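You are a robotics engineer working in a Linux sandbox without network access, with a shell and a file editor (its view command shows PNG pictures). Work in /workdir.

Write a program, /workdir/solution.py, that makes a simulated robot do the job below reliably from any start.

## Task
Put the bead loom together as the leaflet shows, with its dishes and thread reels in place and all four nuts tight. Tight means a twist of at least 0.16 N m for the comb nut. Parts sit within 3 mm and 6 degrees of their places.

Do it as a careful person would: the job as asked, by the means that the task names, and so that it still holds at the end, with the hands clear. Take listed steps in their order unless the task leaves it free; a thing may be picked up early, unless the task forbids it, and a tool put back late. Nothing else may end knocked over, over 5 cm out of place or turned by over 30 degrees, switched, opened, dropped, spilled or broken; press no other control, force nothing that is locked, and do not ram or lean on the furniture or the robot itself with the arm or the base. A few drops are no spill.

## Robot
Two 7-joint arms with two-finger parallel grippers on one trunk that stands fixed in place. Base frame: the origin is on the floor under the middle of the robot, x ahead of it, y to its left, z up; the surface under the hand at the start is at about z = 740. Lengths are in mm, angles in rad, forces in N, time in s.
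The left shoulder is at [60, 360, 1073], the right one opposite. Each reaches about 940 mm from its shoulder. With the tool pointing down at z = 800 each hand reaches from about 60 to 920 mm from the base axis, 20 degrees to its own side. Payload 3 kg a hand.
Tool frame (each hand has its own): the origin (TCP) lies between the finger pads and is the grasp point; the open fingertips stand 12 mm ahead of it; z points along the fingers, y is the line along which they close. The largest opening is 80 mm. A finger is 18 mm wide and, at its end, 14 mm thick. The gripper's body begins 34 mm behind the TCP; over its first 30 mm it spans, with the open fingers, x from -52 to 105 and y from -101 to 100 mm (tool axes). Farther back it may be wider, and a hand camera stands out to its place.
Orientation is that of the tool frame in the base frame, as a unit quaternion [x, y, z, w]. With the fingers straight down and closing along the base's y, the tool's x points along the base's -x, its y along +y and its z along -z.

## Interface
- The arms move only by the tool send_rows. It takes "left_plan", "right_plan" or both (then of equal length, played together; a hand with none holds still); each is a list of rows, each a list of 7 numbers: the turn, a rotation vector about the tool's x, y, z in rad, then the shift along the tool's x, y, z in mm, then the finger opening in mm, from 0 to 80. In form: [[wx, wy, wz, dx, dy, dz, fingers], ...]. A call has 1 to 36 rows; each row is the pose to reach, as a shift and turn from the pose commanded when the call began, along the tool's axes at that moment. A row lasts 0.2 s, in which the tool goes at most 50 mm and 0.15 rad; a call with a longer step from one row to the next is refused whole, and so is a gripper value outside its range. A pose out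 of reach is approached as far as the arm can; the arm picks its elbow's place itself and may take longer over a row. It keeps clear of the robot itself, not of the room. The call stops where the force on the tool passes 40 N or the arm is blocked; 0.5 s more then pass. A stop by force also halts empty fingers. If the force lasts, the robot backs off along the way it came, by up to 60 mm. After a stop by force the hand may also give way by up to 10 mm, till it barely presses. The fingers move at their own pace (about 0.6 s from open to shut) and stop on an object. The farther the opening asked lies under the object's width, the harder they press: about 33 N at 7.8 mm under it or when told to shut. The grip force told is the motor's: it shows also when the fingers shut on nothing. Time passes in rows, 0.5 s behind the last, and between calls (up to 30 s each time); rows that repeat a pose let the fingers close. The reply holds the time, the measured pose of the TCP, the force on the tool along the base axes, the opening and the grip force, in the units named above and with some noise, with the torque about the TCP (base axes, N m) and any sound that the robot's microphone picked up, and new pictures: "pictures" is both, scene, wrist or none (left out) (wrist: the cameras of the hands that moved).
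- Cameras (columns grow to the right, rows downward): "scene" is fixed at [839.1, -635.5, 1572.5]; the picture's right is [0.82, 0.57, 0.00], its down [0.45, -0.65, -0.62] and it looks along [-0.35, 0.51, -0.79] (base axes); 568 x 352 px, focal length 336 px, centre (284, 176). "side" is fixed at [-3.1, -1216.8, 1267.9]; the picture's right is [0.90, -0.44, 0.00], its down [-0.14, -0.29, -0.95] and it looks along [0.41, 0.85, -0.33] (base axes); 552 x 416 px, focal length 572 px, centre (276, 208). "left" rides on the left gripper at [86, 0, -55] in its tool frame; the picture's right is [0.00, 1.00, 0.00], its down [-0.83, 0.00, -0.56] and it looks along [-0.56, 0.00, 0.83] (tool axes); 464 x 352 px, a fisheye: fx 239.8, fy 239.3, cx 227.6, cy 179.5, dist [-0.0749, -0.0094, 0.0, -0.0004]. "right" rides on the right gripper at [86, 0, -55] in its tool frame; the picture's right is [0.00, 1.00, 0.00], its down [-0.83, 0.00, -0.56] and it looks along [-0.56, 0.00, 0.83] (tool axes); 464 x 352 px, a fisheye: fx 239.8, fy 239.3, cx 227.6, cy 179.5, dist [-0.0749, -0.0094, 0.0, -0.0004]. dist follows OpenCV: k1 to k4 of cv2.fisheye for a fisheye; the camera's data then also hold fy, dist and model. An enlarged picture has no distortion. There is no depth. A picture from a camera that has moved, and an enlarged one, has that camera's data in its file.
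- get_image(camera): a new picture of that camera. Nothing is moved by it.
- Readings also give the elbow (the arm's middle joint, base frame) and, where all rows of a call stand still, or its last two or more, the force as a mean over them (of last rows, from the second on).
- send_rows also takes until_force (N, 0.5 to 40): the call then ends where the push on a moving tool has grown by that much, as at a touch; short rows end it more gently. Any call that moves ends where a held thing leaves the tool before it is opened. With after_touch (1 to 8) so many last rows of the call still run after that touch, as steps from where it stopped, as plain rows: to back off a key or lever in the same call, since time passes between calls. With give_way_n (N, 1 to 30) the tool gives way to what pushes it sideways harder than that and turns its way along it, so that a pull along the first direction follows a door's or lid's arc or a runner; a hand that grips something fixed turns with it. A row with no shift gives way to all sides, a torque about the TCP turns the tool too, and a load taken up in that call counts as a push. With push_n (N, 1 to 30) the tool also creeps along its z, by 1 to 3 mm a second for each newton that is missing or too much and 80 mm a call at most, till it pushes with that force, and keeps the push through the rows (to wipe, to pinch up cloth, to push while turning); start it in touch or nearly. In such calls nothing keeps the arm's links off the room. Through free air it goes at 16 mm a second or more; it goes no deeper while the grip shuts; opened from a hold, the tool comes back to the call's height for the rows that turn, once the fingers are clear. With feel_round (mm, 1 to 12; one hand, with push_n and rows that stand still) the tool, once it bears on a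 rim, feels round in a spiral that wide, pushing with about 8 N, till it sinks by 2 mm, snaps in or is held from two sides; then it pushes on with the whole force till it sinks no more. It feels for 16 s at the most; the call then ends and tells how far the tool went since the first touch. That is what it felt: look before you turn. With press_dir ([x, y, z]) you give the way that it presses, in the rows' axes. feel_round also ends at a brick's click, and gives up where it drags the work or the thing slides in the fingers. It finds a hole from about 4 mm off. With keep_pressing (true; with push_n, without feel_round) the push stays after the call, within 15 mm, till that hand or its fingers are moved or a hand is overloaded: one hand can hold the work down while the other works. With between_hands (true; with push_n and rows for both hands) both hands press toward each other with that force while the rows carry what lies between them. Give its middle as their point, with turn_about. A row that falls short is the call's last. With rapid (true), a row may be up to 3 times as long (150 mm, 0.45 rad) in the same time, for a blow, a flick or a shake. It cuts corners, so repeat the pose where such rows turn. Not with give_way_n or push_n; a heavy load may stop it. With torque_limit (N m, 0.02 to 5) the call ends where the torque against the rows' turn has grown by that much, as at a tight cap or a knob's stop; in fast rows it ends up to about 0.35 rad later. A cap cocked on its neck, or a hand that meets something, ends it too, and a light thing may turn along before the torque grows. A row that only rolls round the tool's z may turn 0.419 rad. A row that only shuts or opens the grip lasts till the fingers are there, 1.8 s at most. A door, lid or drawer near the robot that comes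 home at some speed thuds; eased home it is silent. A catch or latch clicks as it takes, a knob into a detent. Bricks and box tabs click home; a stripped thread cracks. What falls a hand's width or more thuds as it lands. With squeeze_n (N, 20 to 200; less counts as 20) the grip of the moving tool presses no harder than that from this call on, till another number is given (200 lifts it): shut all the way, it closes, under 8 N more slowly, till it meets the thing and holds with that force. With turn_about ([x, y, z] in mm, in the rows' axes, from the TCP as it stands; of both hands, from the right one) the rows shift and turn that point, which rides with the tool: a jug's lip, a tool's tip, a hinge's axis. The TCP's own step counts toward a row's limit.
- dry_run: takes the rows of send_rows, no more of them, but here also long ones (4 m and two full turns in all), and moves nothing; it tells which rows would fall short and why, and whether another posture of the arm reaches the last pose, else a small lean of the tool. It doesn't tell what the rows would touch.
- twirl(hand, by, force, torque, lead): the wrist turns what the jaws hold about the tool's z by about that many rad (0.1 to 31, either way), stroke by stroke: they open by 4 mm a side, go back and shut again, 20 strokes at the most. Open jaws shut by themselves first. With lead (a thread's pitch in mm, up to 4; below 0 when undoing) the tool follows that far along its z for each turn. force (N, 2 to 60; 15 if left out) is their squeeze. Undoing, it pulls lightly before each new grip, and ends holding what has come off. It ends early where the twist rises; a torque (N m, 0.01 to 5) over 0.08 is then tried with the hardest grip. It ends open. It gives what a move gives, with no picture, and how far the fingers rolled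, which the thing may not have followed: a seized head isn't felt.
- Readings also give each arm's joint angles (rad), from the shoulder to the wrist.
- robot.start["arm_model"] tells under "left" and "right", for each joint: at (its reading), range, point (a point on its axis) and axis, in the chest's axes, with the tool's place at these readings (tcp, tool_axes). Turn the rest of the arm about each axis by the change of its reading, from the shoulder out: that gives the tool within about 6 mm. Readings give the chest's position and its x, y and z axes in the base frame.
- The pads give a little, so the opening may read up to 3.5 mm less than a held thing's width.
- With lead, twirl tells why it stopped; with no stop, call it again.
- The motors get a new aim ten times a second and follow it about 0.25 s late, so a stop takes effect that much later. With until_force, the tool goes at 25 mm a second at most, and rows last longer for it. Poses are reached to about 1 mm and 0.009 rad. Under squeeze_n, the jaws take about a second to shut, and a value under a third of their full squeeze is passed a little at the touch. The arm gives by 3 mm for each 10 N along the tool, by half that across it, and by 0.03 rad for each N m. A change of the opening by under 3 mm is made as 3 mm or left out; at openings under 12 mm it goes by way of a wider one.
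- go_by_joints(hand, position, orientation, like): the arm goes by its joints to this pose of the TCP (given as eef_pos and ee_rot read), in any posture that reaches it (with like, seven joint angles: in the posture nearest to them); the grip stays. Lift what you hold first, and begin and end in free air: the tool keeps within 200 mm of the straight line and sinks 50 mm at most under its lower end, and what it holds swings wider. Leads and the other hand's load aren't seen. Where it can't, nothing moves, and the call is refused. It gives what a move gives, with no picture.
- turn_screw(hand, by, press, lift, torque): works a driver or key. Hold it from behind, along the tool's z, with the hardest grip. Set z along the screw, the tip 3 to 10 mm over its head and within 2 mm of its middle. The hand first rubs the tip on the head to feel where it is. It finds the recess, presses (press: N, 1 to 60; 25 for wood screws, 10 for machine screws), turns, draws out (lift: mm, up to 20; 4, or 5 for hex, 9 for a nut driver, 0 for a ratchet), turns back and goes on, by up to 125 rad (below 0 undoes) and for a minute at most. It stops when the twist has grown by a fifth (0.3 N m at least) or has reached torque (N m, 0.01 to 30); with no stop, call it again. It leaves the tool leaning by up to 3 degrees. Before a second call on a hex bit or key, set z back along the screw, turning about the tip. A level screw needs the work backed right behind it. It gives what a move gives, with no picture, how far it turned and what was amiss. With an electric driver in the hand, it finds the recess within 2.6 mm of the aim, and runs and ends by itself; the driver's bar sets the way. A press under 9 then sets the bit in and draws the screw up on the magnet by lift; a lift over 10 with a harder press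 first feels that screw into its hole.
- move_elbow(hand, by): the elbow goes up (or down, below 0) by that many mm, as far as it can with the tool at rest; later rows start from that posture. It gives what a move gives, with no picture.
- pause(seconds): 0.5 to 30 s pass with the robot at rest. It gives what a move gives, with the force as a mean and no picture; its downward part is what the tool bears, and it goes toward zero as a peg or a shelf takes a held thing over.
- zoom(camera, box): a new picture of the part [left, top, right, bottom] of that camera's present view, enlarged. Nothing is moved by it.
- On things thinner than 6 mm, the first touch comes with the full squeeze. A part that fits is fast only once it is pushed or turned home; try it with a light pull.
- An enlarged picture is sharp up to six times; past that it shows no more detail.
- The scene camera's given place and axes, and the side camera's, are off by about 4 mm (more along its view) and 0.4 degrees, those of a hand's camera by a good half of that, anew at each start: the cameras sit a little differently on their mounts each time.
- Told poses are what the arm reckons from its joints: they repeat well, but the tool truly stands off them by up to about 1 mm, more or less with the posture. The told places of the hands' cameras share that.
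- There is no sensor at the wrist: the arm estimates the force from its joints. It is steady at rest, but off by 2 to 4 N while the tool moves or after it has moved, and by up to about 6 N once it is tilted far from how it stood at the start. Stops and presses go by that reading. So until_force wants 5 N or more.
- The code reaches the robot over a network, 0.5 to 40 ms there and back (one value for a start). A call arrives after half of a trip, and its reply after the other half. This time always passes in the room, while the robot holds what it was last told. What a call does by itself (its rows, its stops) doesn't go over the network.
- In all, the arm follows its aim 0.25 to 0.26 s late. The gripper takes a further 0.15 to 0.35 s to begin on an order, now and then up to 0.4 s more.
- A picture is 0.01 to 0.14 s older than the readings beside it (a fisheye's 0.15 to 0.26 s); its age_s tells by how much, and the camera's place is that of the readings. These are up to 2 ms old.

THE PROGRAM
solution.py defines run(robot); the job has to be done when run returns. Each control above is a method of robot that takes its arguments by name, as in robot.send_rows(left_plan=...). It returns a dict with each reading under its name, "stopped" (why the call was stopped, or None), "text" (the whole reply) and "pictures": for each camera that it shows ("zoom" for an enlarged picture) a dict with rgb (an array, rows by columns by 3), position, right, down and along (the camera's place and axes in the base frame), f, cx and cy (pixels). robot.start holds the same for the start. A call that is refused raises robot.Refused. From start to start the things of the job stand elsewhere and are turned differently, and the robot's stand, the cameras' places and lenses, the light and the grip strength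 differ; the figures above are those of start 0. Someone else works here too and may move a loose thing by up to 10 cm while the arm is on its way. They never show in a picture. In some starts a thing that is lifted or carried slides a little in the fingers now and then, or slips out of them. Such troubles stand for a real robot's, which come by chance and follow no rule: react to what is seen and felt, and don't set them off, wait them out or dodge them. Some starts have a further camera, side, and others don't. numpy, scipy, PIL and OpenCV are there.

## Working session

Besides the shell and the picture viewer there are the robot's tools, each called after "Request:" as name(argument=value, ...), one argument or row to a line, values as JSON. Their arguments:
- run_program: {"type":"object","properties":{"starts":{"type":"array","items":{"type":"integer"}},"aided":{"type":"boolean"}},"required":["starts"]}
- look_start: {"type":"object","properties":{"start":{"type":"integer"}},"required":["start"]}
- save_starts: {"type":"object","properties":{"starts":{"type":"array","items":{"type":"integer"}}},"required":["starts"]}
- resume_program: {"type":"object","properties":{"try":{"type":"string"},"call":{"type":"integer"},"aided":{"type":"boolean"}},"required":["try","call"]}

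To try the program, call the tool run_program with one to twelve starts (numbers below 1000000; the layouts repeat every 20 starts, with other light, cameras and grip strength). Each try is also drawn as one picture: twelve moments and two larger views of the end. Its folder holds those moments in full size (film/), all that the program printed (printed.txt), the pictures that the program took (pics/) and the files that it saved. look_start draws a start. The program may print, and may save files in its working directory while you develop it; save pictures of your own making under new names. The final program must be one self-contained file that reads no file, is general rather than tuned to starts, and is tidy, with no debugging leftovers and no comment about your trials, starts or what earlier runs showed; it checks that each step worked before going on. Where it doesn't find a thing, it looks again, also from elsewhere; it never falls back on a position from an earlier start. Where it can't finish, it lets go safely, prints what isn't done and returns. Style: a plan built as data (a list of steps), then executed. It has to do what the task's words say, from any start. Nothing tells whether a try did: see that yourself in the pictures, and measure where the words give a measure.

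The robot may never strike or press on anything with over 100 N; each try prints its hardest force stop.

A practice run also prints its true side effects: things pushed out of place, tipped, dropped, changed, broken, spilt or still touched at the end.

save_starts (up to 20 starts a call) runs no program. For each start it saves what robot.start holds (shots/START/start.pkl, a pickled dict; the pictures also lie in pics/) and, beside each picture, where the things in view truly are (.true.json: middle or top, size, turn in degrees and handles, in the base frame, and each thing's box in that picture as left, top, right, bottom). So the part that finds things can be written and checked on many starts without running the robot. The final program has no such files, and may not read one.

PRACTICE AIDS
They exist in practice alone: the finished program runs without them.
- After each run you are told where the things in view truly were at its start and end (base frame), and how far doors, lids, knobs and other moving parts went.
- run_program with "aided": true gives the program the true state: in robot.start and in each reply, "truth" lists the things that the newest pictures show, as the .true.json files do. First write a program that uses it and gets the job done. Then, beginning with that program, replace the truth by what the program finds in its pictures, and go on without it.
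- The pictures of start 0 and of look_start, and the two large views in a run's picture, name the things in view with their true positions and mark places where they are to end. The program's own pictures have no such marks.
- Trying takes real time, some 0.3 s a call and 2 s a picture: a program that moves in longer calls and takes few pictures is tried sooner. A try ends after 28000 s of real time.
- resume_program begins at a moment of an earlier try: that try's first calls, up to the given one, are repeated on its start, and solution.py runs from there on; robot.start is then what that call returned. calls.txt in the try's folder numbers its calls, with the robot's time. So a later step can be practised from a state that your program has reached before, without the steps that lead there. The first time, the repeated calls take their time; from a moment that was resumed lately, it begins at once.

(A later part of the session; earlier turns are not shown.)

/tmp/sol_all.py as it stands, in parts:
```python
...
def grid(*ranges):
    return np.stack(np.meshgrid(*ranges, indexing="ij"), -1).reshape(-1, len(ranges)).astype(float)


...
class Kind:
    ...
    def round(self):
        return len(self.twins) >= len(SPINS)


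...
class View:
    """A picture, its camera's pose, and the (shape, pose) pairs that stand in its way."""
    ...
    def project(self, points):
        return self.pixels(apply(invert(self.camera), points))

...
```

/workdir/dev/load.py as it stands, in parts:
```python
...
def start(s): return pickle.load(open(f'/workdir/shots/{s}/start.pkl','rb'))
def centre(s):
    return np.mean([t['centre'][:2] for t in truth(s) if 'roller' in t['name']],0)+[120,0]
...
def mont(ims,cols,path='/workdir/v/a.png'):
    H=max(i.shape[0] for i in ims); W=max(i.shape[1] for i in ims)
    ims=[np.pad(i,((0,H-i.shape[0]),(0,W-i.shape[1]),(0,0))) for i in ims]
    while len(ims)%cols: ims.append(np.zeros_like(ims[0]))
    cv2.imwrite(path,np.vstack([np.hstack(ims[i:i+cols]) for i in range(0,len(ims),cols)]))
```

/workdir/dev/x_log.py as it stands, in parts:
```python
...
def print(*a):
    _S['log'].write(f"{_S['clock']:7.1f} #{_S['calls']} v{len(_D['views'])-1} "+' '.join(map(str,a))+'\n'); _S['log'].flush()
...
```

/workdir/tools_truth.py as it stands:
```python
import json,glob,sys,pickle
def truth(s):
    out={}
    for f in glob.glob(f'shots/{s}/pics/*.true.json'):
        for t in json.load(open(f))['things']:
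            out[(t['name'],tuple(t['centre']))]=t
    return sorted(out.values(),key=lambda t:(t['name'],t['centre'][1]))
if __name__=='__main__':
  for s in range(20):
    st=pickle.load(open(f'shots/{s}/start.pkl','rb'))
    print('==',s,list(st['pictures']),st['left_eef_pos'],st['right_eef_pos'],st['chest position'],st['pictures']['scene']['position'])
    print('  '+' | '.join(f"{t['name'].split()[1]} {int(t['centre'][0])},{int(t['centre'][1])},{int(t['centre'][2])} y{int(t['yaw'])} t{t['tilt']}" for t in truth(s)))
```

```bash
cd /workdir; sed -n '/== yellow reel/,/== green/p' runs/014_start11/log.txt | cut -c1-260; echo; sed -n '/== left dish/,/== right dish/p' runs/014_start18/log.txt | cut -c1-280
```

```text
  296.6 #210 v44 == yellow reel on the left pin real 354 cpu 62
  296.6 #210 v44   take yellow reel left cost 2.92 lean 45 yaw -176 [ 372.09 -131.18  752.95]
  306.7 #215 v45     elbow left [153.9, 193.3, 1337.0]
  310.2 #219 v46   refit [-0.03 -0.14 -1.16] [-0.    0.01 -0.02] 0.92 0.90 TRUE-err [ 0.05  0.68 -1.21] tilt 90
  320.1 #227 v46   held 26.4 [ 2.68 -0.    9.78]
  321.9 #228 v46     elbow left [121.1, 117.1, 1283.1]
  333.8 #233 v46   set down [455.29 -64.3  766.4 ] tilt 82
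  333.8 #233 v46 yellow reel on the left pin: the yellow reel has to be looked for
  337.3 #235 v46 yellow reel on the left pin: row 1 steps farther than a row can; nothing moved
  341.6 #236 v46     send_rows {} stopped in row 19 (left hand): the arm was blocked (forearm on something outside); the commanded pose is now the measured one {'the left forearm leant on something, up to 21 N': ''}
  342.9 #237 v46     elbow left [22.0, 402.1, 1395.2]
  342.9 #237 v46     move_elbow {'hand': 'left', 'by': 250}  {'the left forearm leant on something, up to 12 N': ''}
  387.9 #280 v56   identify [453.4  -62.44 764.16] yellow reel 0.88 [454.53 -65.68 764.92] tilt 90 TRUE-err [ 0.53  0.32 -0.08] tilt 90
  387.9 #280 v56   take yellow reel left cost 1.68 lean 45 yaw -121 [454.53 -65.68 764.92]
  403.9 #289 v58   refit [ 0.12 -0.18 -1.4 ] [ 0.   -0.    0.07] 0.86 0.89 TRUE-err [ 0.65  0.14 -1.48] tilt 90
  413.9 #297 v58   held 26.4 [ 2.29 -0.    9.97]
  426.2 #302 v58   set down [453.63 -64.22 769.54] tilt 8
  426.2 #302 v58 yellow reel on the left pin: the yellow reel has to be looked for
  427.9 #303 v58     elbow left [110.0, 132.0, 1301.0]
  433.1 #304 v58     send_rows {} stopped in row 20 (left hand): the arm was blocked (forearm on something outside); the commanded pose is now the measured one {'the left forearm leant on something, up to 86 N': ''}
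  434.1 #305 v58     elbow left [92.9, 443.2, 1387.1]
  439.1 #310 v59     elbow left [190.8, 166.8, 1300.9]
  441.7 #314 v60   identify [453.63 -64.22 764.16] yellow reel 0.84 [449.54 -64.12 767.56] tilt 0 TRUE-err [-0.46 -0.12 -0.44] tilt 0
  441.7 #314 v60   take yellow reel right cost 0.42 lean 0 yaw 75 [449.54 -64.12 767.56]
  452.0 #315 v60     send_rows {} stopped in row 23 (left hand): the arm was blocked (forearm on something outside); the commanded pose is now the measured one {'the left forearm leant on something, up to 52 N': ''}
  452.0 #315 v60 yellow reel on the left pin: the left arm did not get where it should: stopped in row 23 (left hand): the arm was blocked (forearm on something outside); the commanded pose is now the measured one
  452.0 #315 v60   take yellow reel right cost 0.42 lean 0 yaw 75 [449.54 -64.12 767.56]
  456.9 #316 v60     elbow left [53.9, 415.3, 1394.9]
  456.9 #316 v60     move_elbow {'hand': 'left', 'by': 250}  {'the left forearm leant on something, up to 8 N': ''}
  459.4 #317 v60     send_rows {} stopped in row 6 (left hand): the arm was blocked (forearm on something outside); the commanded pose is now the measured one {'the left forearm leant on something, up to 19 N': ''}
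  459.4 #317 v60 yellow reel on the left pin: the left arm did not get where it should: stopped in row 6 (left hand): the arm was blocked (forearm on something outside); the commanded pose is now the measured one
  459.4 #317 v60   take yellow reel right cost 0.42 lean 0 yaw 75 [449.54 -64.12 767.56]
  463.5 #318 v60     elbow left [34.1, 425.9, 1391.9]
  465.1 #319 v60     send_rows {} stopped in row 5 (left hand): the arm was blocked; the commanded pose is now the measured one {'the left forearm leant on something, up to 16 N': ''}
  465.1 #319 v60 yellow reel on the left pin: the left arm did not get where it should: stopped in row 5 (left hand): the arm was blocked; the commanded pose is now the measured one
  465.1 #319 v60   take yellow reel right cost 0.42 lean 0 yaw 75 [449.54 -64.12 767.56]
  469.4 #320 v60     elbow left [20.1, 392.1, 1396.0]
  469.4 #320 v60     move_elbow {'hand': 'left', 'by': 250}  {'the left forearm leant on something, up to 6 N': ''}
  477.8 #329 v62   refit [0.15 0.27 0.27] [ 0.03 -0.01 -0.23] 0.85 0.88 TRUE-err [-0.31  0.15 -0.17] tilt 0
  485.9 #335 v62   held 27.0 [-0.13  0.    5.87]
  489.4 #339 v63   inhand [-0.09 -0.04 -0.13] [ 0.09 -0.19  0.  ] kept 0.88/5.5 slid 0.88/5.5 [-0.1  -0.04 -0.14] [ 0.29 -0.4  -0.  ] TRUE-err [0.05 0.69 0.06] tilt 1
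  490.8 #341 v64   tray [ 1.34 -0.12 -1.06] [-0.01  0.01 -0.01] z 739.1 share 0.89
  501.8 #346 v64   slide True [-0.39 -0.23  0.76] F [-2.1 -0.2  0.6] calls 5
  505.8 #350 v65   confirm [-0.25 -0.32  0.85] [ 0.22 -0.55 -0.05] 0.87 TRUE-err [-0.02  0.91 -0.7 ] tilt 0
  505.8 #350 v65 == green reel on the right pin real 528 cpu 89

  323.5 #232 v52 == left dish real 369 cpu 77
  323.5 #232 v52   take bead dish right cost 0.27 lean 0 yaw 136 [381.94  48.95 763.23]
  329.5 #233 v52     send_rows {} stopped in row 12 (left hand): the arm was blocked (forearm on something outside); the commanded pose is now the measured one {'the left forearm leant on something, up to 22 N': ''}
  329.5 #233 v52 left dish: the left arm did not get where it should: stopped in row 12 (left hand): the arm was blocked (forearm on something outside); the commanded pose is now the measured one
  329.5 #233 v52   take bead dish right cost 0.27 lean 0 yaw 136 [381.94  48.95 763.23]
  332.1 #234 v52     elbow left [-72.9, 383.1, 1371.0]
  332.1 #234 v52     move_elbow {'hand': 'left', 'by': 250}  {'the left forearm leant on something, up to 10 N': ''}
  342.5 #243 v54   refit [ 0.15 -0.03 -0.11] [-0.01 -0.    0.05] 0.88 0.91 TRUE-err [ 0.09 -0.08  0.12] tilt 0
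  352.8 #251 v54   held 42.6 [ 0.43 -0.   13.58]
  353.9 #252 v54     elbow right [236.0, -239.8, 1320.9]
  358.4 #256 v55   inhand [-0.15  0.03 -0.24] [-0.13 -0.15  0.01] kept 0.85/4.6 slid 0.86/4.7 [-0.3   0.04 -0.15] [-0.38 -0.39  0.02] TRUE-err [ 0.    0.21 -0.04] tilt 1
  359.7 #258 v56   tray [-0.68 -0.19  1.02] [-0.    0.    0.04] z 741.0 share 0.70
  367.4 #264 v56   slide True [ 0.52 -0.17 -0.75] F [ 3.4 -1.6  1.7] calls 6
  371.3 #268 v57   confirm [ 0.3  -0.41 -0.65] [-0.07 -0.06  0.02] 0.92 TRUE-err [-0.77  0.52  1.02] tilt 0
  371.3 #268 v57 == right dish real 413 cpu 81
```

View /workdir/start0/pics/000_side.png

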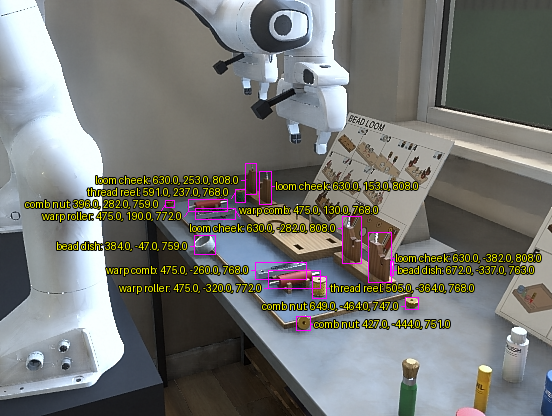

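```bash
cd /workdir/dev; rm -f ../v/a.png; python - <<'E'
from load import *; from sol import *
for s in range(20):
    st=start(s); print(s,centre(s).round(),np.round(st['left_eef_pos']),np.round(st['left_elbow']),np.round(st['right_eef_pos']), 'side' in st['pictures'])
ims=[]
for s,c in((0,'scene'),(0,'left'),(11,'scene'),(18,'left')):
    v=View(start(s)['pictures'][c]); im=np.ascontiguousarray(v.rgb[:,:,::-1]); im=cv2.convertScaleAbs(im,alpha=1.5)
    cx,cy=centre(s)
    for y,colr in((605,(0,255,0)),(550,(0,0,255))):
        for z in(0,740):
            for u in v.project(grid(np.arange(-400,1100,25),[cy+y],[z])): cv2.circle(im,tuple(int(a) for a in u),1,colr,-1)
    ims.append(im)
mont(ims,2)
E
```

```text
0 [595. -65.] [ 602.  151. 1071.] [ 167.  322. 1379.] [ 506. -306. 1040.] True
1 [695.  35.] [ 528.  294. 1009.] [  96.  352. 1398.] [ 522. -116. 1005.] True
2 [545. -65.] [ 478.   84. 1018.] [ 107.  325. 1394.] [ 429. -359. 1025.] True
3 [545. -15.] [ 485.  178. 1057.] [  61.  348. 1399.] [ 482. -303. 1082.] True
4 [495. -65.] [ 577.  125. 1057.] [ 157.  318. 1382.] [ 457. -395. 1082.] True
5 [545.  35.] [ 544.  222. 1018.] [ 117.  341. 1394.] [ 487. -254. 1053.] True
6 [495.  35.] [ 549.  182. 1087.] [ 108.  340. 1395.] [ 526. -249. 1011.] True
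7 [545. -65.] [ 615.   27. 1083.] [ 210.  276. 1351.] [ 536. -344. 1017.] True
8 [595. -65.] [ 547.  200. 1086.] [ 103.  342. 1396.] [ 598. -297. 1061.] True
9 [595. -65.] [ 618.  218. 1071.] [ 165.  335. 1381.] [ 513. -275. 1075.] True
10 [495. -15.] [ 659.  236. 1101.] [ 193.  336. 1370.] [ 580. -277. 1035.] True
11 [595. -65.] [ 619.  202. 1088.] [ 166.  332. 1381.] [ 519. -225. 1068.] True
12 [645.  35.] [ 632.  216. 1097.] [ 174.  334. 1378.] [ 571. -305. 1104.] True
13 [495.  35.] [ 576.  292. 1074.] [ 116.  352. 1395.] [ 503. -139. 1003.] True
14 [595. -65.] [ 594.  197. 1014.] [ 167.  330. 1380.] [ 565. -246. 1016.] True
15 [545. -15.] [ 612.  145. 1100.] [ 171.  319. 1377.] [ 494. -296. 1082.] True
16 [645.  85.] [ 659.  193. 1087.] [ 204.  325. 1364.] [ 466. -220. 1078.] True
17 [595.  85.] [609. 259. 997.] [ 177.  341. 1377.] [ 500. -217. 1067.] True
18 [495. -65.] [ 510.  117. 1003.] [ 125.  324. 1391.] [ 508. -320. 1030.] True
19 [545.  35.] [ 595.  292. 1061.] [ 137.  350. 1390.] [ 615. -253. 1050.] True
```

View /workdir/v/a.png

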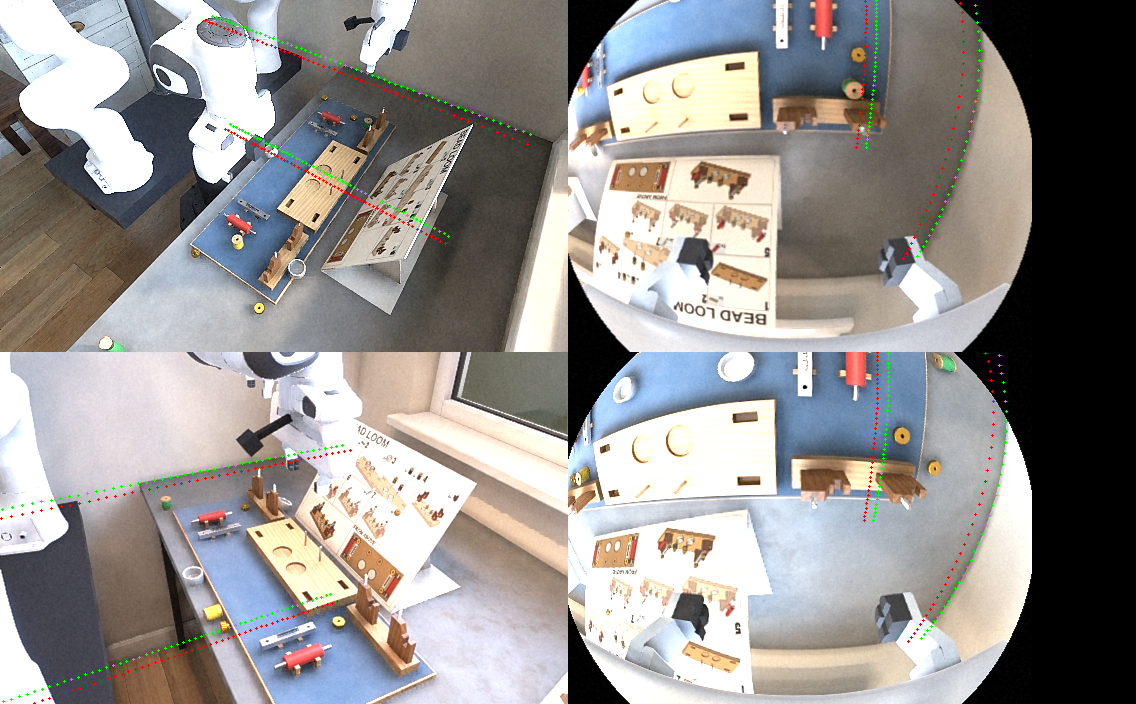

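```bash
cd /workdir; sed -n '/== left comb/,$p' runs/014_start4/log.txt | cut -c1-200 | head -24; echo; sed -n '/== left dish/,/== right dish/p' runs/014_start4/log.txt | cut -c1-200; echo; sed -n '/== near right nut/,$p' runs/014_start15/log.txt | grep take | cut -c1-200 | head -12
```

```text
  639.2 #492 v92 == left comb real 669 cpu 83
  639.2 #492 v92   take warp comb right cost 0.74 lean 15 yaw 180 [374.28 130.8  764.76]
  649.7 #500 v94   refit [-0.   -0.13 -0.06] [0.   0.01 0.07] 0.70 0.87 TRUE-err [-0.73  0.68 -0.55] tilt 0
  657.7 #506 v94   held 15.4 [-0.27  0.    7.17]
  661.3 #510 v95   inhand [ 0.14 -0.04  0.15] [-0.02 -0.06  0.05] kept 0.82/4.1 slid 0.78/3.6 [-1.18 -0.15  0.66] [-0.1  -0.95  0.22] TRUE-err [-0.24  0.85 -0.96] tilt 0
  662.6 #512 v96   tray [ 0.2  -0.04  0.44] [-0.   -0.02  0.02] z 740.2 share 0.75
  668.5 #514 v96   slide True [ 0.69  0.14 -0.59] F [-1.6 -0.7  4. ] calls 2
  672.6 #518 v97   confirm [ 0.55  0.2  -0.06] [-0.   -0.34 -0.25] 0.86 TRUE-err [-1.33  0.01 -0.07] tilt 0
  672.6 #518 v97 == right comb real 701 cpu 85
  672.6 #518 v97   take warp comb right cost 0.78 lean 15 yaw 0 [ 375.41 -259.27  765.14]
  683.0 #526 v99   refit [-0.28  0.11 -0.51] [-0.   -0.01 -0.04] 0.82 0.79 TRUE-err [ 0.13  0.84 -0.62] tilt 0
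  692.7 #534 v99   held 15.4 [-0.21  0.    7.04]
  696.4 #538 v100   inhand [-0.05 -0.08  0.02] [-0.01  0.01  0.01] kept 0.81/4.0 slid 0.79/3.8 [-1.62 -0.08  0.91] [-0.   -1.22 -0.1 ] TRUE-err [-0.32  0.23 -0.45] tilt 0
  697.6 #540 v101   tray [-0.29  0.06  1.62] [-0.01  0.01  0.03] z 741.8 share 0.69
  707.2 #546 v101   slide True [-0.54 -0.46 -1.89] F [-0.6  1.8 -0.1] calls 6
  711.1 #550 v102   confirm [ 0.21 -0.14 -2.52] [-0.04  0.18 -0.12] 0.78 TRUE-err [-0.08  1.07  1.54] tilt 0
  711.1 #550 v102 right comb: the warp comb has to be looked for
  719.6 #558 v104   identify [ 495.12 -176.07  789.79] warp comb 0.76 [ 532.81 -178.89  785.47] tilt 178 TRUE-err [ 37.86  -1.98 -68.28] tilt 0
  719.6 #558 v104 right comb: the warp comb has to be looked for
  731.2 #566 v106   identify [ 532.81 -178.89  789.79] warp comb 0.59 [ 506.87 -193.61  780.89] tilt 0 TRUE-err [ 11.87 -16.61 -67.36] tilt 0
  740.0 #570 v107   identify [ 506.87 -193.61  780.89] warp comb 0.62 [ 503.59 -177.51  789.92] tilt 0 TRUE-err [  8.59  -0.51 -58.33] tilt 0
  740.0 #570 v107 right comb: the warp comb has to be looked for
  754.7 #578 v109   identify [ 503.59 -177.51  789.79] warp comb 0.44 [ 512.69 -216.78  781.94] tilt 90 TRUE-err [ 14.94 -39.81 -69.06] tilt 0
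  767.9 #590 v112   identify [ 505.49 -174.73  789.79] warp comb 0.63 [ 485.48 -193.82  785.13] tilt 93 TRUE-err [ -9.5  -14.08 -66.01] tilt 0

  233.8 #164 v38 == left dish real 290 cpu 59
  233.8 #164 v38   take bead dish left cost 0.38 lean 0 yaw -105 [304.76 -98.55 763.1 ]
  246.9 #170 v39     elbow left [198.0, 209.0, 1328.0]
  249.2 #174 v40   refit [ 0.76 -0.2   0.1 ] [-0.01 -0.01  0.16] 0.87 0.92 TRUE-err [0.52 0.25 0.2 ] tilt 0
  259.4 #182 v40     send_rows {} stopped in row 5 (left hand): the held thing left the tool; the commanded pose is now the measured one {}
  259.4 #182 v40 left dish: the left arm did not get where it should: stopped in row 5 (left hand): the held thing left the tool; the commanded pose is now the measured one
  272.2 #192 v42   identify [306.07 -98.24 764.  ] bead dish 0.87 [305.48 -98.61 763.36] tilt 0 TRUE-err [-0.52  0.39  0.36] tilt 0
  272.2 #192 v42   take bead dish left cost 0.38 lean 0 yaw -105 [305.48 -98.61 763.36]
  284.9 #198 v43     elbow left [186.0, 203.9, 1331.1]
  287.2 #202 v44   refit [ 0.79 -0.35 -0.25] [-0.01 -0.01  0.18] 0.88 0.93 TRUE-err [0.27 0.04 0.11] tilt 0
  293.9 #206 v44   held 42.6 [-0.05 -0.   12.69]
  297.3 #210 v45   inhand [ 0.04  0.02 -0.24] [ 0.02 -0.09 -0.  ] kept 0.85/4.5 slid 0.42/0.4 [-7.41 -0.04  5.76] [ 0.05 -1.21  0.01] TRUE-err [-0.06  0.38 -0.05] tilt 0
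  298.6 #212 v46   tray [-0.81  0.83  0.89] [-0.    0.    0.01] z 740.9 share 0.77
  306.3 #218 v46   slide True [ 0.26 -0.64 -0.74] F [ 1.1 -2.3  1.9] calls 6
  310.1 #222 v47   confirm [ 0.42 -0.78 -0.62] [ 0.05 -0.05  0.11] 0.90 TRUE-err [-0.42  1.04  0.89] tilt 0
  310.1 #222 v47 == right dish real 348 cpu 65

 1127.8 #667 v116   take comb nut left cost 2.84 lean 45 yaw -179 [ 334.06 -373.52  751.38]
 1138.3 #673 v117   take comb nut left cost 3.64 lean 45 yaw -179 [ 334.06 -373.52  751.38]
 1141.1 #678 v118   take comb nut left cost 4.34 lean 45 yaw -179 [ 334.06 -373.52  751.38]
 1143.8 #683 v119   take comb nut left cost 5.04 lean 45 yaw -179 [ 334.06 -373.52  751.38]
 1146.6 #688 v120   take comb nut left cost 5.74 lean 45 yaw -179 [ 334.06 -373.52  751.38]
 1149.5 #693 v121   take comb nut left cost 6.44 lean 45 yaw -179 [ 334.06 -373.52  751.38]
 1152.3 #698 v122   take comb nut left cost 7.14 lean 45 yaw -179 [ 334.06 -373.52  751.38]
 1155.2 #703 v123   take comb nut left cost 7.84 lean 45 yaw -179 [ 334.06 -373.52  751.38]
 1158.0 #708 v124   take comb nut left cost 8.54 lean 45 yaw -179 [ 334.06 -373.52  751.38]
 1160.9 #713 v125   take comb nut left cost 9.24 lean 45 yaw -179 [ 334.06 -373.52  751.38]
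 1163.7 #718 v126   take comb nut left cost 9.94 lean 45 yaw -179 [ 334.06 -373.52  751.38]
 1166.4 #723 v127   take comb nut left cost 10.64 lean 45 yaw -179 [ 334.06 -373.52  751.38]
```

```bash
cd /workdir; sed -n '/== yellow/,/== right roller/p' runs/014_start5/log.txt | cut -c1-175 | grep -v -e held -e elbow
```

```text
  381.3 #265 v57 == yellow reel on the left pin real 441 cpu 83
  381.3 #265 v57   take yellow reel left cost 1.00 lean 8 yaw -89 [ 364.5  -297.    767.56]
  397.0 #274 v59   refit [0.76 0.06 0.58] [-0.03  0.   -0.1 ] 0.86 0.90 TRUE-err [0.26 0.06 0.14] tilt 0
  409.7 #284 v60   inhand [ 4.13 -0.04  9.23] [  0.23 -19.85   0.01] kept 0.46/0.9 slid 0.66/2.9 [ 4.13 -0.04  9.23] [  0.23 -19.85   0.01] TRUE-err [-2.23  1.44  3.47] tilt 1
  414.3 #288 v61   inhand [0.07 0.03 0.14] [-0.02  0.03 -0.  ] kept 0.59/2.2 slid 0.63/2.6 [-2.19  0.07 -0.16] [0.01 9.76 0.01] TRUE-err [-0.54  1.34  4.92] tilt 20
  415.6 #290 v62   tray [ 0.68 -0.33  0.18] [-0.    0.    0.01] z 739.8 share 0.80
  434.3 #298 v62     send_rows {'push_n': 10, 'feel_round': 3, 'press_dir': [-0.21507275187166958, -0.0067057116543988715, 0.9765750072746873]} stopped in row 3 (left hand): i
  434.3 #298 v62   slide False [ 2.67  0.98 32.22] F [-0.4 -0.8  0.3] calls 8
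  434.3 #298 v62 yellow reel on the left pin: the yellow reel did not go in
  439.0 #303 v63   inhand [-4.51 -0.09  2.91] [0.34 9.03 0.04] kept 0.47/1.0 slid 0.85/4.7 [-4.51 -0.09  2.91] [0.34 9.03 0.04] TRUE-err [ 0.17 -0.34  0.31] tilt 10
  442.1 #307 v64   inhand [-0.01 -0.04  0.04] [ 0.03 -0.02  0.  ] kept 0.84/4.6 slid 0.84/4.6 [-0.15 -0.02  0.16] [ 0.09  0.03 -0.  ] TRUE-err [ 0.56 -0.17  0.06] tilt 1
  443.5 #309 v65   tray [ 3.16 -0.36  0.45] [ 0.01 -0.01 -0.05] z 740.2 share 0.79
  455.5 #315 v65   slide True [-0.2   0.24 -0.5 ] F [-1.  -0.4  0.4] calls 6
  459.4 #319 v66   confirm [-0.29  0.38  0.04] [-0.41 -0.13  0.  ] 0.84 TRUE-err [ 0.43 -0.5   0.46] tilt 0
  459.4 #319 v66 == green reel on the right pin real 548 cpu 89
  459.4 #319 v66   take green reel right cost 0.87 lean 0 yaw 180 [323.58 265.02 755.79]
  475.9 #329 v68   refit [0.2  0.01 0.13] [-0.02  0.04 -0.19] 0.80 0.81 TRUE-err [-0.22  0.03 -0.08] tilt 0
  489.5 #338 v69   inhand [-0.1   0.06  0.17] [-0.04 -0.24 -0.  ] kept 0.90/5.7 slid 0.90/5.7 [-0.29  0.06  0.27] [-0.09 -0.47 -0.01] TRUE-err [ 0.07  0.2  -0.25] tilt 0
  490.9 #340 v70   tray [-0.41  0.17 -0.1 ] [-0.    0.01  0.  ] z 740.2 share 0.71
  501.8 #345 v70   slide True [-0.02 -0.27 -0.41] F [-0.3  0.7  3.8] calls 5
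  505.7 #349 v71   confirm [-0.47 -0.29 -0.17] [ 0.2  -0.19  0.03] 0.86 TRUE-err [ 0.07 -0.33  0.35] tilt 0
  505.7 #349 v71 == nuts out of the loom's way real 590 cpu 93
  505.7 #349 v71   take comb nut right cost 1.05 lean 8 yaw 180 [ 543.68 -217.58  759.55]
  517.2 #357 v73   refit [-2.    0.97  1.03] [-0.   -0.    0.01] 0.77 0.73 TRUE-err [0.67 0.39 1.58] tilt 0
  535.9 #367 v73   set down [407.9   34.11 760.78] tilt 0
  535.9 #367 v73 nuts out of the loom's way: the comb nut has to be looked for
  547.8 #377 v75   identify [407.9   34.11 764.15] comb nut 0.83 [407.94  35.08 759.24] tilt 0 TRUE-err [-0.06  0.08  0.24] tilt 0
  547.8 #377 v75 == far left cheek real 629 cpu 101
  547.8 #377 v75   take loom cheek left cost 0.26 lean 0 yaw -90 [582.87 249.67 772.16]
  562.6 #385 v77   refit [-0.19  0.43 -0.26] [0.   0.01 1.31] 0.34 0.25 TRUE-err [ 2.62 -0.41 -0.1 ] tilt 0
  562.6 #385 v77 far left cheek: the loom cheek has to be looked for
  570.4 #393 v79   identify [582.87 249.67 784.16] loom cheek 0.71 [580.57 250.45 771.66] tilt 0 TRUE-err [ 0.54 -0.05 -0.34] tilt 0
  580.2 #397 v80   identify [580.57 250.45 771.66] loom cheek 0.70 [580.35 250.32 772.1 ] tilt 0 TRUE-err [ 0.35 -0.19  0.1 ] tilt 0
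  580.2 #397 v80   take loom cheek left cost 0.26 lean 0 yaw -90 [580.35 250.32 772.1 ]
  595.8 #405 v82   refit [-0.13 -0.2  -0.08] [-0.  -0.  -0.2] 0.81 0.78 TRUE-err [ 0.23 -0.39  0.02] tilt 0
  606.9 #415 v83   inhand [-0.08 -0.08  0.09] [-0.06  0.14  0.01] kept 0.78/4.4 slid 0.77/4.2 [-0.9  -0.06  2.82] [-0.02  1.27 -0.14] TRUE-err [-0.16 -0.45 -0.46] tilt 0
  608.2 #417 v84   tray [ 1.6  -0.03 -0.13] [ 0.    0.   -0.04] z 740.0 share 0.68
  618.1 #424 v84   slide True [ 0.01 -0.76  0.08] F [-3.1 -2.3  7.3] calls 7
  622.4 #428 v85   confirm [-0.12 -0.52 -0.02] [ 0.15  0.07 -0.28] 0.78 TRUE-err [0.54 0.15 0.03] tilt 0
  622.4 #428 v85 == near left cheek real 709 cpu 119
  622.4 #428 v85   take loom cheek left cost 0.47 lean 0 yaw -90 [584.52 349.65 772.03]
  629.4 #436 v87   refit [-0.74  0.77  0.21] [ 0.    0.01 -1.03] 0.32 0.29 TRUE-err [ 3.82 -0.09  0.24] tilt 0
  629.4 #436 v87 near left cheek: the loom cheek has to be looked for
  637.1 #444 v89   identify [584.52 349.65 784.03] loom cheek 0.71 [580.55 350.48 771.55] tilt 0 TRUE-err [ 0.5  -0.02 -0.45] tilt 0
  646.8 #448 v90   identify [580.55 350.48 771.55] loom cheek 0.73 [580.71 350.58 771.96] tilt 1 TRUE-err [ 0.34 -0.09 -0.03] tilt 0
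  646.8 #448 v90   take loom cheek left cost 0.51 lean 1 yaw -90 [580.71 350.58 771.96]
  662.1 #456 v92   refit [-0.86 -0.04 -0.26] [ 0.18  0.63 -0.18] 0.78 0.74 TRUE-err [-0.12 -0.24 -0.28] tilt 0
  672.8 #465 v93   inhand [-0.24 -0.    0.17] [ 0.04  0.04 -0.01] kept 0.76/4.1 slid 0.73/3.9 [-3.82 -0.01  1.83] [-0.02 -1.91 -0.03] TRUE-err [ 0.48 -0.31  0.14] tilt 1
  674.0 #467 v94   tray [-0.27  0.16  0.09] [-0.   -0.   -0.05] z 740.1 share 0.76
  679.2 #469 v94   slide True [ 0.08 -0.31 -0.67] F [-1.8 -0.2  4.4] calls 2
  683.3 #473 v95   confirm [ 0.02 -1.13 -1.41] [-0.09 -0.14  0.15] 0.82 TRUE-err [0.27 0.3  0.11] tilt 0
  683.3 #473 v95 == far right cheek real 774 cpu 135
  683.3 #473 v95   take loom cheek right cost 0.25 lean 0 yaw 90 [ 584.02 -180.26  772.12]
  695.0 #482 v97   refit [ 0.46  0.64 -0.32] [0.02 0.   0.77] 0.32 0.30 TRUE-err [ 4.51 -0.13 -0.21] tilt 0
  695.0 #482 v97 far right cheek: the loom cheek has to be looked for
  702.7 #490 v99   identify [ 584.02 -180.26  784.12] loom cheek 0.79 [ 580.19 -179.75  771.81] tilt 0 TRUE-err [ 0.17 -0.25 -0.19] tilt 0
  702.7 #490 v99   take loom cheek right cost 0.25 lean 0 yaw 89 [ 580.19 -179.75  771.81]
  717.2 #498 v101   refit [-0.31  0.2  -0.19] [0.01 0.03 0.29] 0.81 0.80 TRUE-err [-0.11 -0.05 -0.39] tilt 0
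  730.1 #510 v102   inhand [-0.08  0.06  0.13] [ 0.02 -0.07 -0.01] kept 0.85/5.1 slid 0.83/4.9 [-2.37  0.03  0.85] [ 0.04 -1.67 -0.06] TRUE-err [ 0.2   0.55 -1.04] tilt 0
  731.4 #512 v103   tray [-0.04 -0.57 -0.13] [ 0.    0.   -0.02] z 740.0 share 0.62
  744.6 #520 v103     send_rows {'push_n': 10, 'feel_round': 3, 'press_dir': [-0.009888620484428373, -0.004271131849940234, 0.9999419846259258]} stopped in row 3 (right hand):
  744.6 #520 v103   slide True [-2.24  0.59 -0.58] F [-0.3  0.9  1.3] calls 8
  748.5 #524 v104   confirm [-1.08  0.49 -0.5 ] [ 0.1   0.3  -2.72] 0.46 TRUE-err [ 2.04 -0.33 -0.02] tilt 0
  748.5 #524 v104 far right cheek: the loom cheek has to be looked for
  756.2 #532 v106   identify [589.96 -90.34 787.98] loom cheek 0.81 [588.65 -90.59 775.77] tilt 0 TRUE-err [-0.36 -0.09 -0.23] tilt 0
  756.2 #532 v106   take loom cheek right cost 0.14 lean 0 yaw 90 [588.65 -90.59 775.77]
  770.6 #540 v108   refit [-0.22  0.26 -0.03] [0.03 0.03 0.32] 0.81 0.80 TRUE-err [-0.55  0.15 -0.26] tilt 0
  783.1 #552 v109   inhand [0.24 0.1  0.11] [-0.02 -0.03  0.01] kept 0.88/5.4 slid 0.86/5.2 [-0.16  0.08  0.58] [-0.01 -0.69  0.04] TRUE-err [ 0.03  1.25 -0.15] tilt 0
  784.4 #554 v110   tray [-2.45  0.04  0.14] [-0.   -0.   -0.07] z 740.1 share 0.80
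  793.3 #560 v110   slide True [ 0.    0.16 -0.58] F [0.  0.7 1.5] calls 6
  797.2 #564 v111   confirm [-0.15  0.11 -0.59] [0.41 0.12 0.  ] 0.81 TRUE-err [-0.41  0.71  0.13] tilt 0
  797.2 #564 v111 == near right cheek real 897 cpu 150
  797.2 #564 v111   take loom cheek right cost 0.47 lean 0 yaw 90 [ 581.16 -280.77  772.13]
  803.7 #572 v113   refit [-1.42  1.15 -0.34] [0.01 0.01 0.46] 0.79 0.78 TRUE-err [-0.24 -0.13 -0.22] tilt 0
  817.2 #584 v114   inhand [-0.13  0.03 -0.03] [ 0.02  0.04 -0.01] kept 0.86/5.2 slid 0.83/4.9 [-2.26  0.02  1.08] [ 0.01 -1.52 -0.03] TRUE-err [-0.2  -0.03  0.28] tilt 0
  818.5 #586 v115   tray [ 0.01  0.03 -0.12] [-0.   -0.   -0.04] z 740.0 share 0.75
  823.4 #588 v115   slide True [0.11 0.49 0.1 ] F [1.6 1.3 1.8] calls 2
  827.3 #592 v116   confirm [ 0.12  0.74 -0.74] [ 0.22  0.14 -0.22] 0.86 TRUE-err [-0.4  -0.06  0.  ] tilt 0
  827.3 #592 v116 == left roller real 930 cpu 151
  827.3 #592 v116   take warp roller left cost 1.51 lean 8 yaw -0 [427.78 289.68 771.99]
  838.9 #602 v118   refit [-1.81  0.48  0.73] [ 0.   -0.    0.39] 0.58 0.59 TRUE-err [0.97 0.15 0.72] tilt 90
  838.9 #602 v118 left roller: the warp roller has to be looked for
  844.8 #610 v120   identify [427.78 289.68 763.99] warp roller 0.60 [424.94 290.57 771.81] tilt 90 TRUE-err [-0.06  0.57 -0.19] tilt 90
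  855.9 #614 v121   identify [424.94 290.57 771.81] warp roller 0.63 [424.93 290.35 772.09] tilt 90 TRUE-err [-0.07  0.35  0.09] tilt 90
  855.9 #614 v121   take warp roller left cost 1.78 lean 7 yaw 0 [424.93 290.35 772.09]
  873.2 #622 v123   refit [ 0.16 -0.23 -0.17] [-0.    0.03  0.16] 0.71 0.73 TRUE-err [ 0.09  0.12 -0.07] tilt 90
  887.1 #634 v124   inhand [-0.02  0.   -0.12] [-0.    0.08  0.  ] kept 0.80/4.1 slid 0.81/4.2 [-0.6   0.01 -0.04] [0.   0.32 0.02] TRUE-err [0.1  0.11 0.25] tilt 90
  888.4 #636 v125   tray [1.53 0.32 0.21] [-0.   -0.01  0.  ] z 740.2 share 0.80
  897.0 #642 v125   slide True [ 0.84 -0.11 -0.06] F [-1.5 -0.6 -0.4] calls 6
  901.2 #646 v126   confirm [-0.25  0.07 -0.51] [-0.   -0.4  -0.56] 0.83 TRUE-err [-0.04 -0.38  0.21] tilt 90
  901.2 #646 v126 == right roller real 1002 cpu 168
```

```bash
cd /workdir; for d in runs/014_*; do awk -v d=$d '/== /{t=$5" "$6" "$7} /inhand/{k=$0; sub(/.*kept /,"",k); split(k,a,"/"); s=$0; sub(/.*slid /,"",s); split(s,b,"/"); if(a[1]<0.68||b[2]+0>a[2]+0.3) print substr(d,10),t,$3,substr($0,index($0,"inhand")+7,150)}' $d/log.txt; done; echo; sed -n '/== far left nut on/,/== near left nut on/p' runs/014_start11/log.txt | cut -c1-175 | grep -v -e elbow; echo;  sed -n '/== far left nut on/,/== far left nut tight/p' runs/014_start5/log.txt | cut -c1-175 | grep -v -e elbow;  sed -n '/== near right nut on/,$p' runs/014_start5/log.txt | cut -c1-175 | grep -v -e elbow
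```

```text
start1 left roller real v77 [-0.26 -0.   -0.65] [ 0.01 -0.12  0.11] kept 0.79/3.9 slid 0.84/4.4 [-1.06 -0.   -0.64] [0.02 0.28 0.15] TRUE-err [0.11 0.01 0.17] tilt 90
start1 left comb real v87 [-1.42 -0.06  0.93] [-0.05 -0.47 -0.18] kept 0.79/4.0 slid 0.86/4.6 [-1.42 -0.06  0.93] [-0.05 -0.47 -0.18] TRUE-err [ 1.59 -0.06 -1.34] tilt 0
start11 right dish real v42 [ 0.28 -0.03  0.11] [ 0.03  0.09 -0.01] kept 0.63/2.3 slid 0.64/2.4 [ 0.67 -0.05 -0.15] [ 0.07  0.25 -0.03] TRUE-err [ 0.05  0.32 -0.68] tilt 1
start12 right roller real v111 [ 0.72 -0.01 -1.84] [-0.02  0.81  0.17] kept 0.68/2.8 slid 0.83/4.2 [ 0.72 -0.01 -1.84] [-0.02  0.81  0.17] TRUE-err [0.22 0.58 0.08] tilt 90
start12 far right nut v138 [0.17 0.07 0.3 ] [0.01 0.03 0.  ] kept 0.75/3.0 slid 0.79/3.4 [0.41 0.07 0.32] [0.08 1.86 0.02] TRUE-err [ 0.22 -0.45  0.51] tilt 0
start15 green reel on v53 [ 0.07 -0.01  0.15] [-0.11 -0.24 -0.01] kept 0.85/5.0 slid 0.89/5.4 [ 0.32 -0.03 -0.07] [-0.47 -0.73 -0.08] TRUE-err [-0.14 -0.19 -0.74] tilt 1
start15 right roller real v87 [-0.09  0.04 -0.31] [ 0.02 -0.14 -0.13] kept 0.73/3.3 slid 0.77/3.7 [-0.23  0.02 -0.9 ] [ 0.03  0.95 -0.23] TRUE-err [-0.13 -0.26  0.16] tilt 90
start15 far right nut v114 [-0.13  0.02 -0.29] [ 0.01  0.02 -0.  ] kept 0.74/3.0 slid 0.80/3.6 [ 1.03  0.06 -1.14] [ 0.05  1.   -0.  ] TRUE-err [ 0.15  0.07 -0.79] tilt 1
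start3 far right nut v116 [-0.03 -0.04  0.03] [-0.02  0.1  -0.  ] kept 0.78/3.3 slid 0.82/3.6 [ 0.75 -0.01 -0.46] [-0.11  1.3   0.  ] TRUE-err [0.62 0.22 0.56] tilt 0
start4 left roller real v85 [-0.17 -0.09 -0.48] [-0.    0.06 -0.08] kept 0.74/3.3 slid 0.79/3.7 [-0.49 -0.08 -0.63] [-0.    0.43 -0.11] TRUE-err [-0.34  1.19 -0.19] tilt 90
start4 right roller real v90 [ 0.07  0.01 -0.34] [ 0.   -0.25 -0.  ] kept 0.73/3.3 slid 0.78/3.8 [ 0.1  -0.05 -1.16] [ 0.01  0.93 -0.02] TRUE-err [ 0.12  0.71 -0.41] tilt 90
start5 left dish real v49 [-2.82  0.08  4.71] [ 0.11 -1.79 -0.  ] kept 0.28/-0.9 slid 0.55/1.6 [-2.82  0.08  4.71] [ 0.11 -1.79 -0.  ] TRUE-err [ 1.79 -2.03 -1.22] tilt 0
start5 left dish real v50 [ 0.04  0.01 -0.08] [ 0.02 -0.01 -0.  ] kept 0.55/1.6 slid 0.51/1.2 [ 1.56 -0.01  0.23] [-0.08  3.44  0.01] TRUE-err [ 1.66 -1.97 -1.6 ] tilt 2
start5 yellow reel on v60 [ 4.13 -0.04  9.23] [  0.23 -19.85   0.01] kept 0.46/0.9 slid 0.66/2.9 [ 4.13 -0.04  9.23] [  0.23 -19.85   0.01] TRUE-err [-2.23  1.44  3.47] tilt 1
start5 yellow reel on v61 [0.07 0.03 0.14] [-0.02  0.03 -0.  ] kept 0.59/2.2 slid 0.63/2.6 [-2.19  0.07 -0.16] [0.01 9.76 0.01] TRUE-err [-0.54  1.34  4.92] tilt 20
start5 yellow reel on v63 [-4.51 -0.09  2.91] [0.34 9.03 0.04] kept 0.47/1.0 slid 0.85/4.7 [-4.51 -0.09  2.91] [0.34 9.03 0.04] TRUE-err [ 0.17 -0.34  0.31] tilt 10

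  831.9 #610 v110 == far left nut on its stud real 836 cpu 106
  831.9 #610 v110   take comb nut left cost 0.48 lean 0 yaw -0 [578.19 220.45 761.22]
  844.5 #619 v112   refit [-0.05  0.15  0.29] [-0. -0.  0.] 0.34 0.01 TRUE-err [ 55.14 -54.39   2.5 ] tilt 0
  844.5 #619 v112 far left nut on its stud: the comb nut has to be looked for
  849.6 #627 v114   identify [578.19 220.45 765.95] comb nut 0.35 [604.25 237.52 765.73] tilt 40 TRUE-err [ 81.25 -37.48   6.73] tilt 0
  860.5 #639 v117   identify [521.4  273.56 765.93] comb nut 0.76 [522.15 274.52 759.08] tilt 0 TRUE-err [-0.85 -0.48  0.08] tilt 0
  860.5 #639 v117   take comb nut left cost 0.69 lean 0 yaw -60 [522.15 274.52 759.08]
  871.7 #647 v119   refit [0.24 0.53 0.15] [ 0.    0.   -0.01] 0.75 0.76 TRUE-err [-0.61  0.05  0.23] tilt 0
  878.0 #651 v119   held 22.8 [-0.05 -0.   10.87]
  879.5 #653 v119     send_rows {} stopped in row 4 (left hand): the held thing left the tool; the commanded pose is now the measured one {}
  879.5 #653 v119 far left nut on its stud: the left arm did not get where it should: stopped in row 4 (left hand): the held thing left the tool; the commanded pose is now the
  891.6 #663 v121   identify [585.24 150.34 765.96] comb nut 0.42 [601.33 177.02 771.05] tilt 106 TRUE-err [ 43.33 -28.98  12.05] tilt 0
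  903.8 #675 v124   identify [557.4  205.56 765.95] comb nut 0.79 [557.86 206.1  758.97] tilt 0 TRUE-err [-0.14  0.1  -0.03] tilt 0
  903.8 #675 v124   take comb nut left cost 0.55 lean 0 yaw -60 [557.86 206.1  758.97]
  915.2 #683 v126   refit [-0.12  0.31  0.13] [0. 0. 0.] 0.76 0.77 TRUE-err [-0.26  0.41  0.1 ] tilt 0
  925.2 #691 v126   held 22.8 [ 0.17  0.   11.5 ]
  928.3 #695 v127   inhand [ 0.09 -0.07  0.2 ] [0.   0.07 0.  ] kept 0.78/3.3 slid 0.79/3.4 [-0.69 -0.07  0.78] [-0.01  0.53  0.  ] TRUE-err [-0.02  1.22 -0.7 ] tilt 0
  929.7 #697 v128   tray [-0.01  0.14 -2.76] [0.02 0.01 0.16] z 739.2 share 0.76
  935.7 #701 v128   slide True [ 0.2  -0.19  0.38] F [-0.7 -2.1  2.3] calls 4
  939.6 #705 v129   confirm [0.33 0.56 0.2 ] [0.19 0.36 0.  ] 0.76 TRUE-err [ 0.18  0.75 -0.78] tilt 0
  939.6 #705 v129 == near left nut on its stud real 944 cpu 126

 1009.0 #739 v141 == far left nut on its stud real 1116 cpu 171
 1009.0 #739 v141   take comb nut left cost 0.49 lean 0 yaw -120 [406.97 134.23 760.74]
 1022.3 #748 v143   refit [-2.38  0.23 -0.84] [ 0. -0. -0.] 0.73 0.78 TRUE-err [0.59 0.46 0.9 ] tilt 0
 1026.3 #751 v143 far left nut on its stud: the comb nut has to be looked for
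 1036.3 #759 v145   identify [404.59 134.46 764.76] comb nut 0.75 [403.82 133.99 759.69] tilt 0 TRUE-err [-0.18 -0.01  0.69] tilt 0
 1036.3 #759 v145   take comb nut left cost 0.49 lean 0 yaw -90 [407.26  35.59 759.85]
 1048.0 #767 v147   refit [0.97 0.1  0.16] [ 0.   -0.   -0.01] 0.77 0.79 TRUE-err [0.23 0.69 1.01] tilt 0
 1057.9 #775 v147   held 22.7 [ 0.06 -0.    8.49]
 1061.5 #779 v148   inhand [ 0.14 -0.05  0.28] [-0.01  0.08  0.  ] kept 0.77/3.2 slid 0.78/3.3 [-0.09 -0.03  0.5 ] [-0.05  0.78  0.  ] TRUE-err [-0.06  0.6   0.53] tilt 0
 1062.8 #781 v149   tray [ 1.28 -0.1  -1.55] [ 0.   -0.02  0.03] z 739.2 share 0.68
 1069.8 #787 v149   slide True [-0.15  0.09  1.37] F [-0.9 -0.3 -0.2] calls 6
 1073.5 #791 v150   confirm [-0.34  0.19  0.76] [0.24 0.1  0.01] 0.77 TRUE-err [ 0.25  0.   -0.84] tilt 0
 1073.5 #791 v150 == far left nut tight real 1181 cpu 179
 1343.8 #894 v162 == near right nut on its stud real 1772 cpu 184
 1343.8 #894 v162 near right nut on its stud: the comb nut has to be looked for
 1350.5 #902 v164   identify [497.4  -98.24 788.27] comb nut 0.49 [498.16 -89.38 764.16] tilt 105 TRUE-err [ -90.84  -11.38 -101.84] tilt 0
 1361.3 #914 v167   identify [ 574.6  -274.7   784.27] comb nut 0.59 [ 580.44 -274.97  763.28] tilt 65 TRUE-err [  -8.56 -196.97 -102.72] tilt 0
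 1367.8 #918 v168   identify [ 580.44 -274.97  763.28] comb nut 0.55 [ 579.53 -273.41  763.39] tilt 69 TRUE-err [  -9.47 -195.41 -102.61] tilt 0
 1379.5 #926 v170   identify [ 574.6  -174.7   784.28] comb nut 0.63 [ 581.44 -171.49  762.49] tilt 99 TRUE-err [  -7.56  -93.49 -103.51] tilt 0
 1384.5 #930 v171   identify [ 581.44 -171.49  762.49] comb nut 0.53 [ 579.88 -172.01  762.77] tilt 90 TRUE-err [  -9.12  -94.01 -103.23] tilt 0
 1401.3 #939 v173   identify [446.6  109.3  764.29] comb nut 0.75 [447.74 124.98 759.57] tilt 0 TRUE-err [-0.26 -0.02  0.57] tilt 0
 1401.3 #939 v173   take comb nut right cost 0.79 lean 7 yaw 165 [447.74 124.98 759.57]
 1417.6 #948 v175   refit [ 0.59 -0.03  0.43] [-0. -0.  0.] 0.73 0.74 TRUE-err [ 0.33 -0.04  0.99] tilt 0
 1426.5 #955 v175   held 22.2 [-0.18 -0.    8.16]
 1430.2 #959 v176   inhand [ 0.13 -0.03  0.27] [-0.    0.05 -0.  ] kept 0.77/3.1 slid 0.82/3.4 [ 0.9   0.02 -0.02] [0.01 2.16 0.  ] TRUE-err [-0.18 -0.65  0.84] tilt 0
 1431.6 #961 v177   tray [0.09 0.19 0.04] [0.02 0.03 0.09] z 740.4 share 0.74
 1437.0 #965 v177   slide True [0.56 0.22 0.12] F [0.2 1.3 4.8] calls 4
 1441.3 #969 v178   confirm [0.41 0.29 0.23] [-0.23 -0.22 -0.01] 0.75 TRUE-err [-0.23 -0.23  0.32] tilt 0
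 1441.3 #969 v178 == hands clear real 1871 cpu 202
 1446.8 #970 v178 The loom is put together.
```

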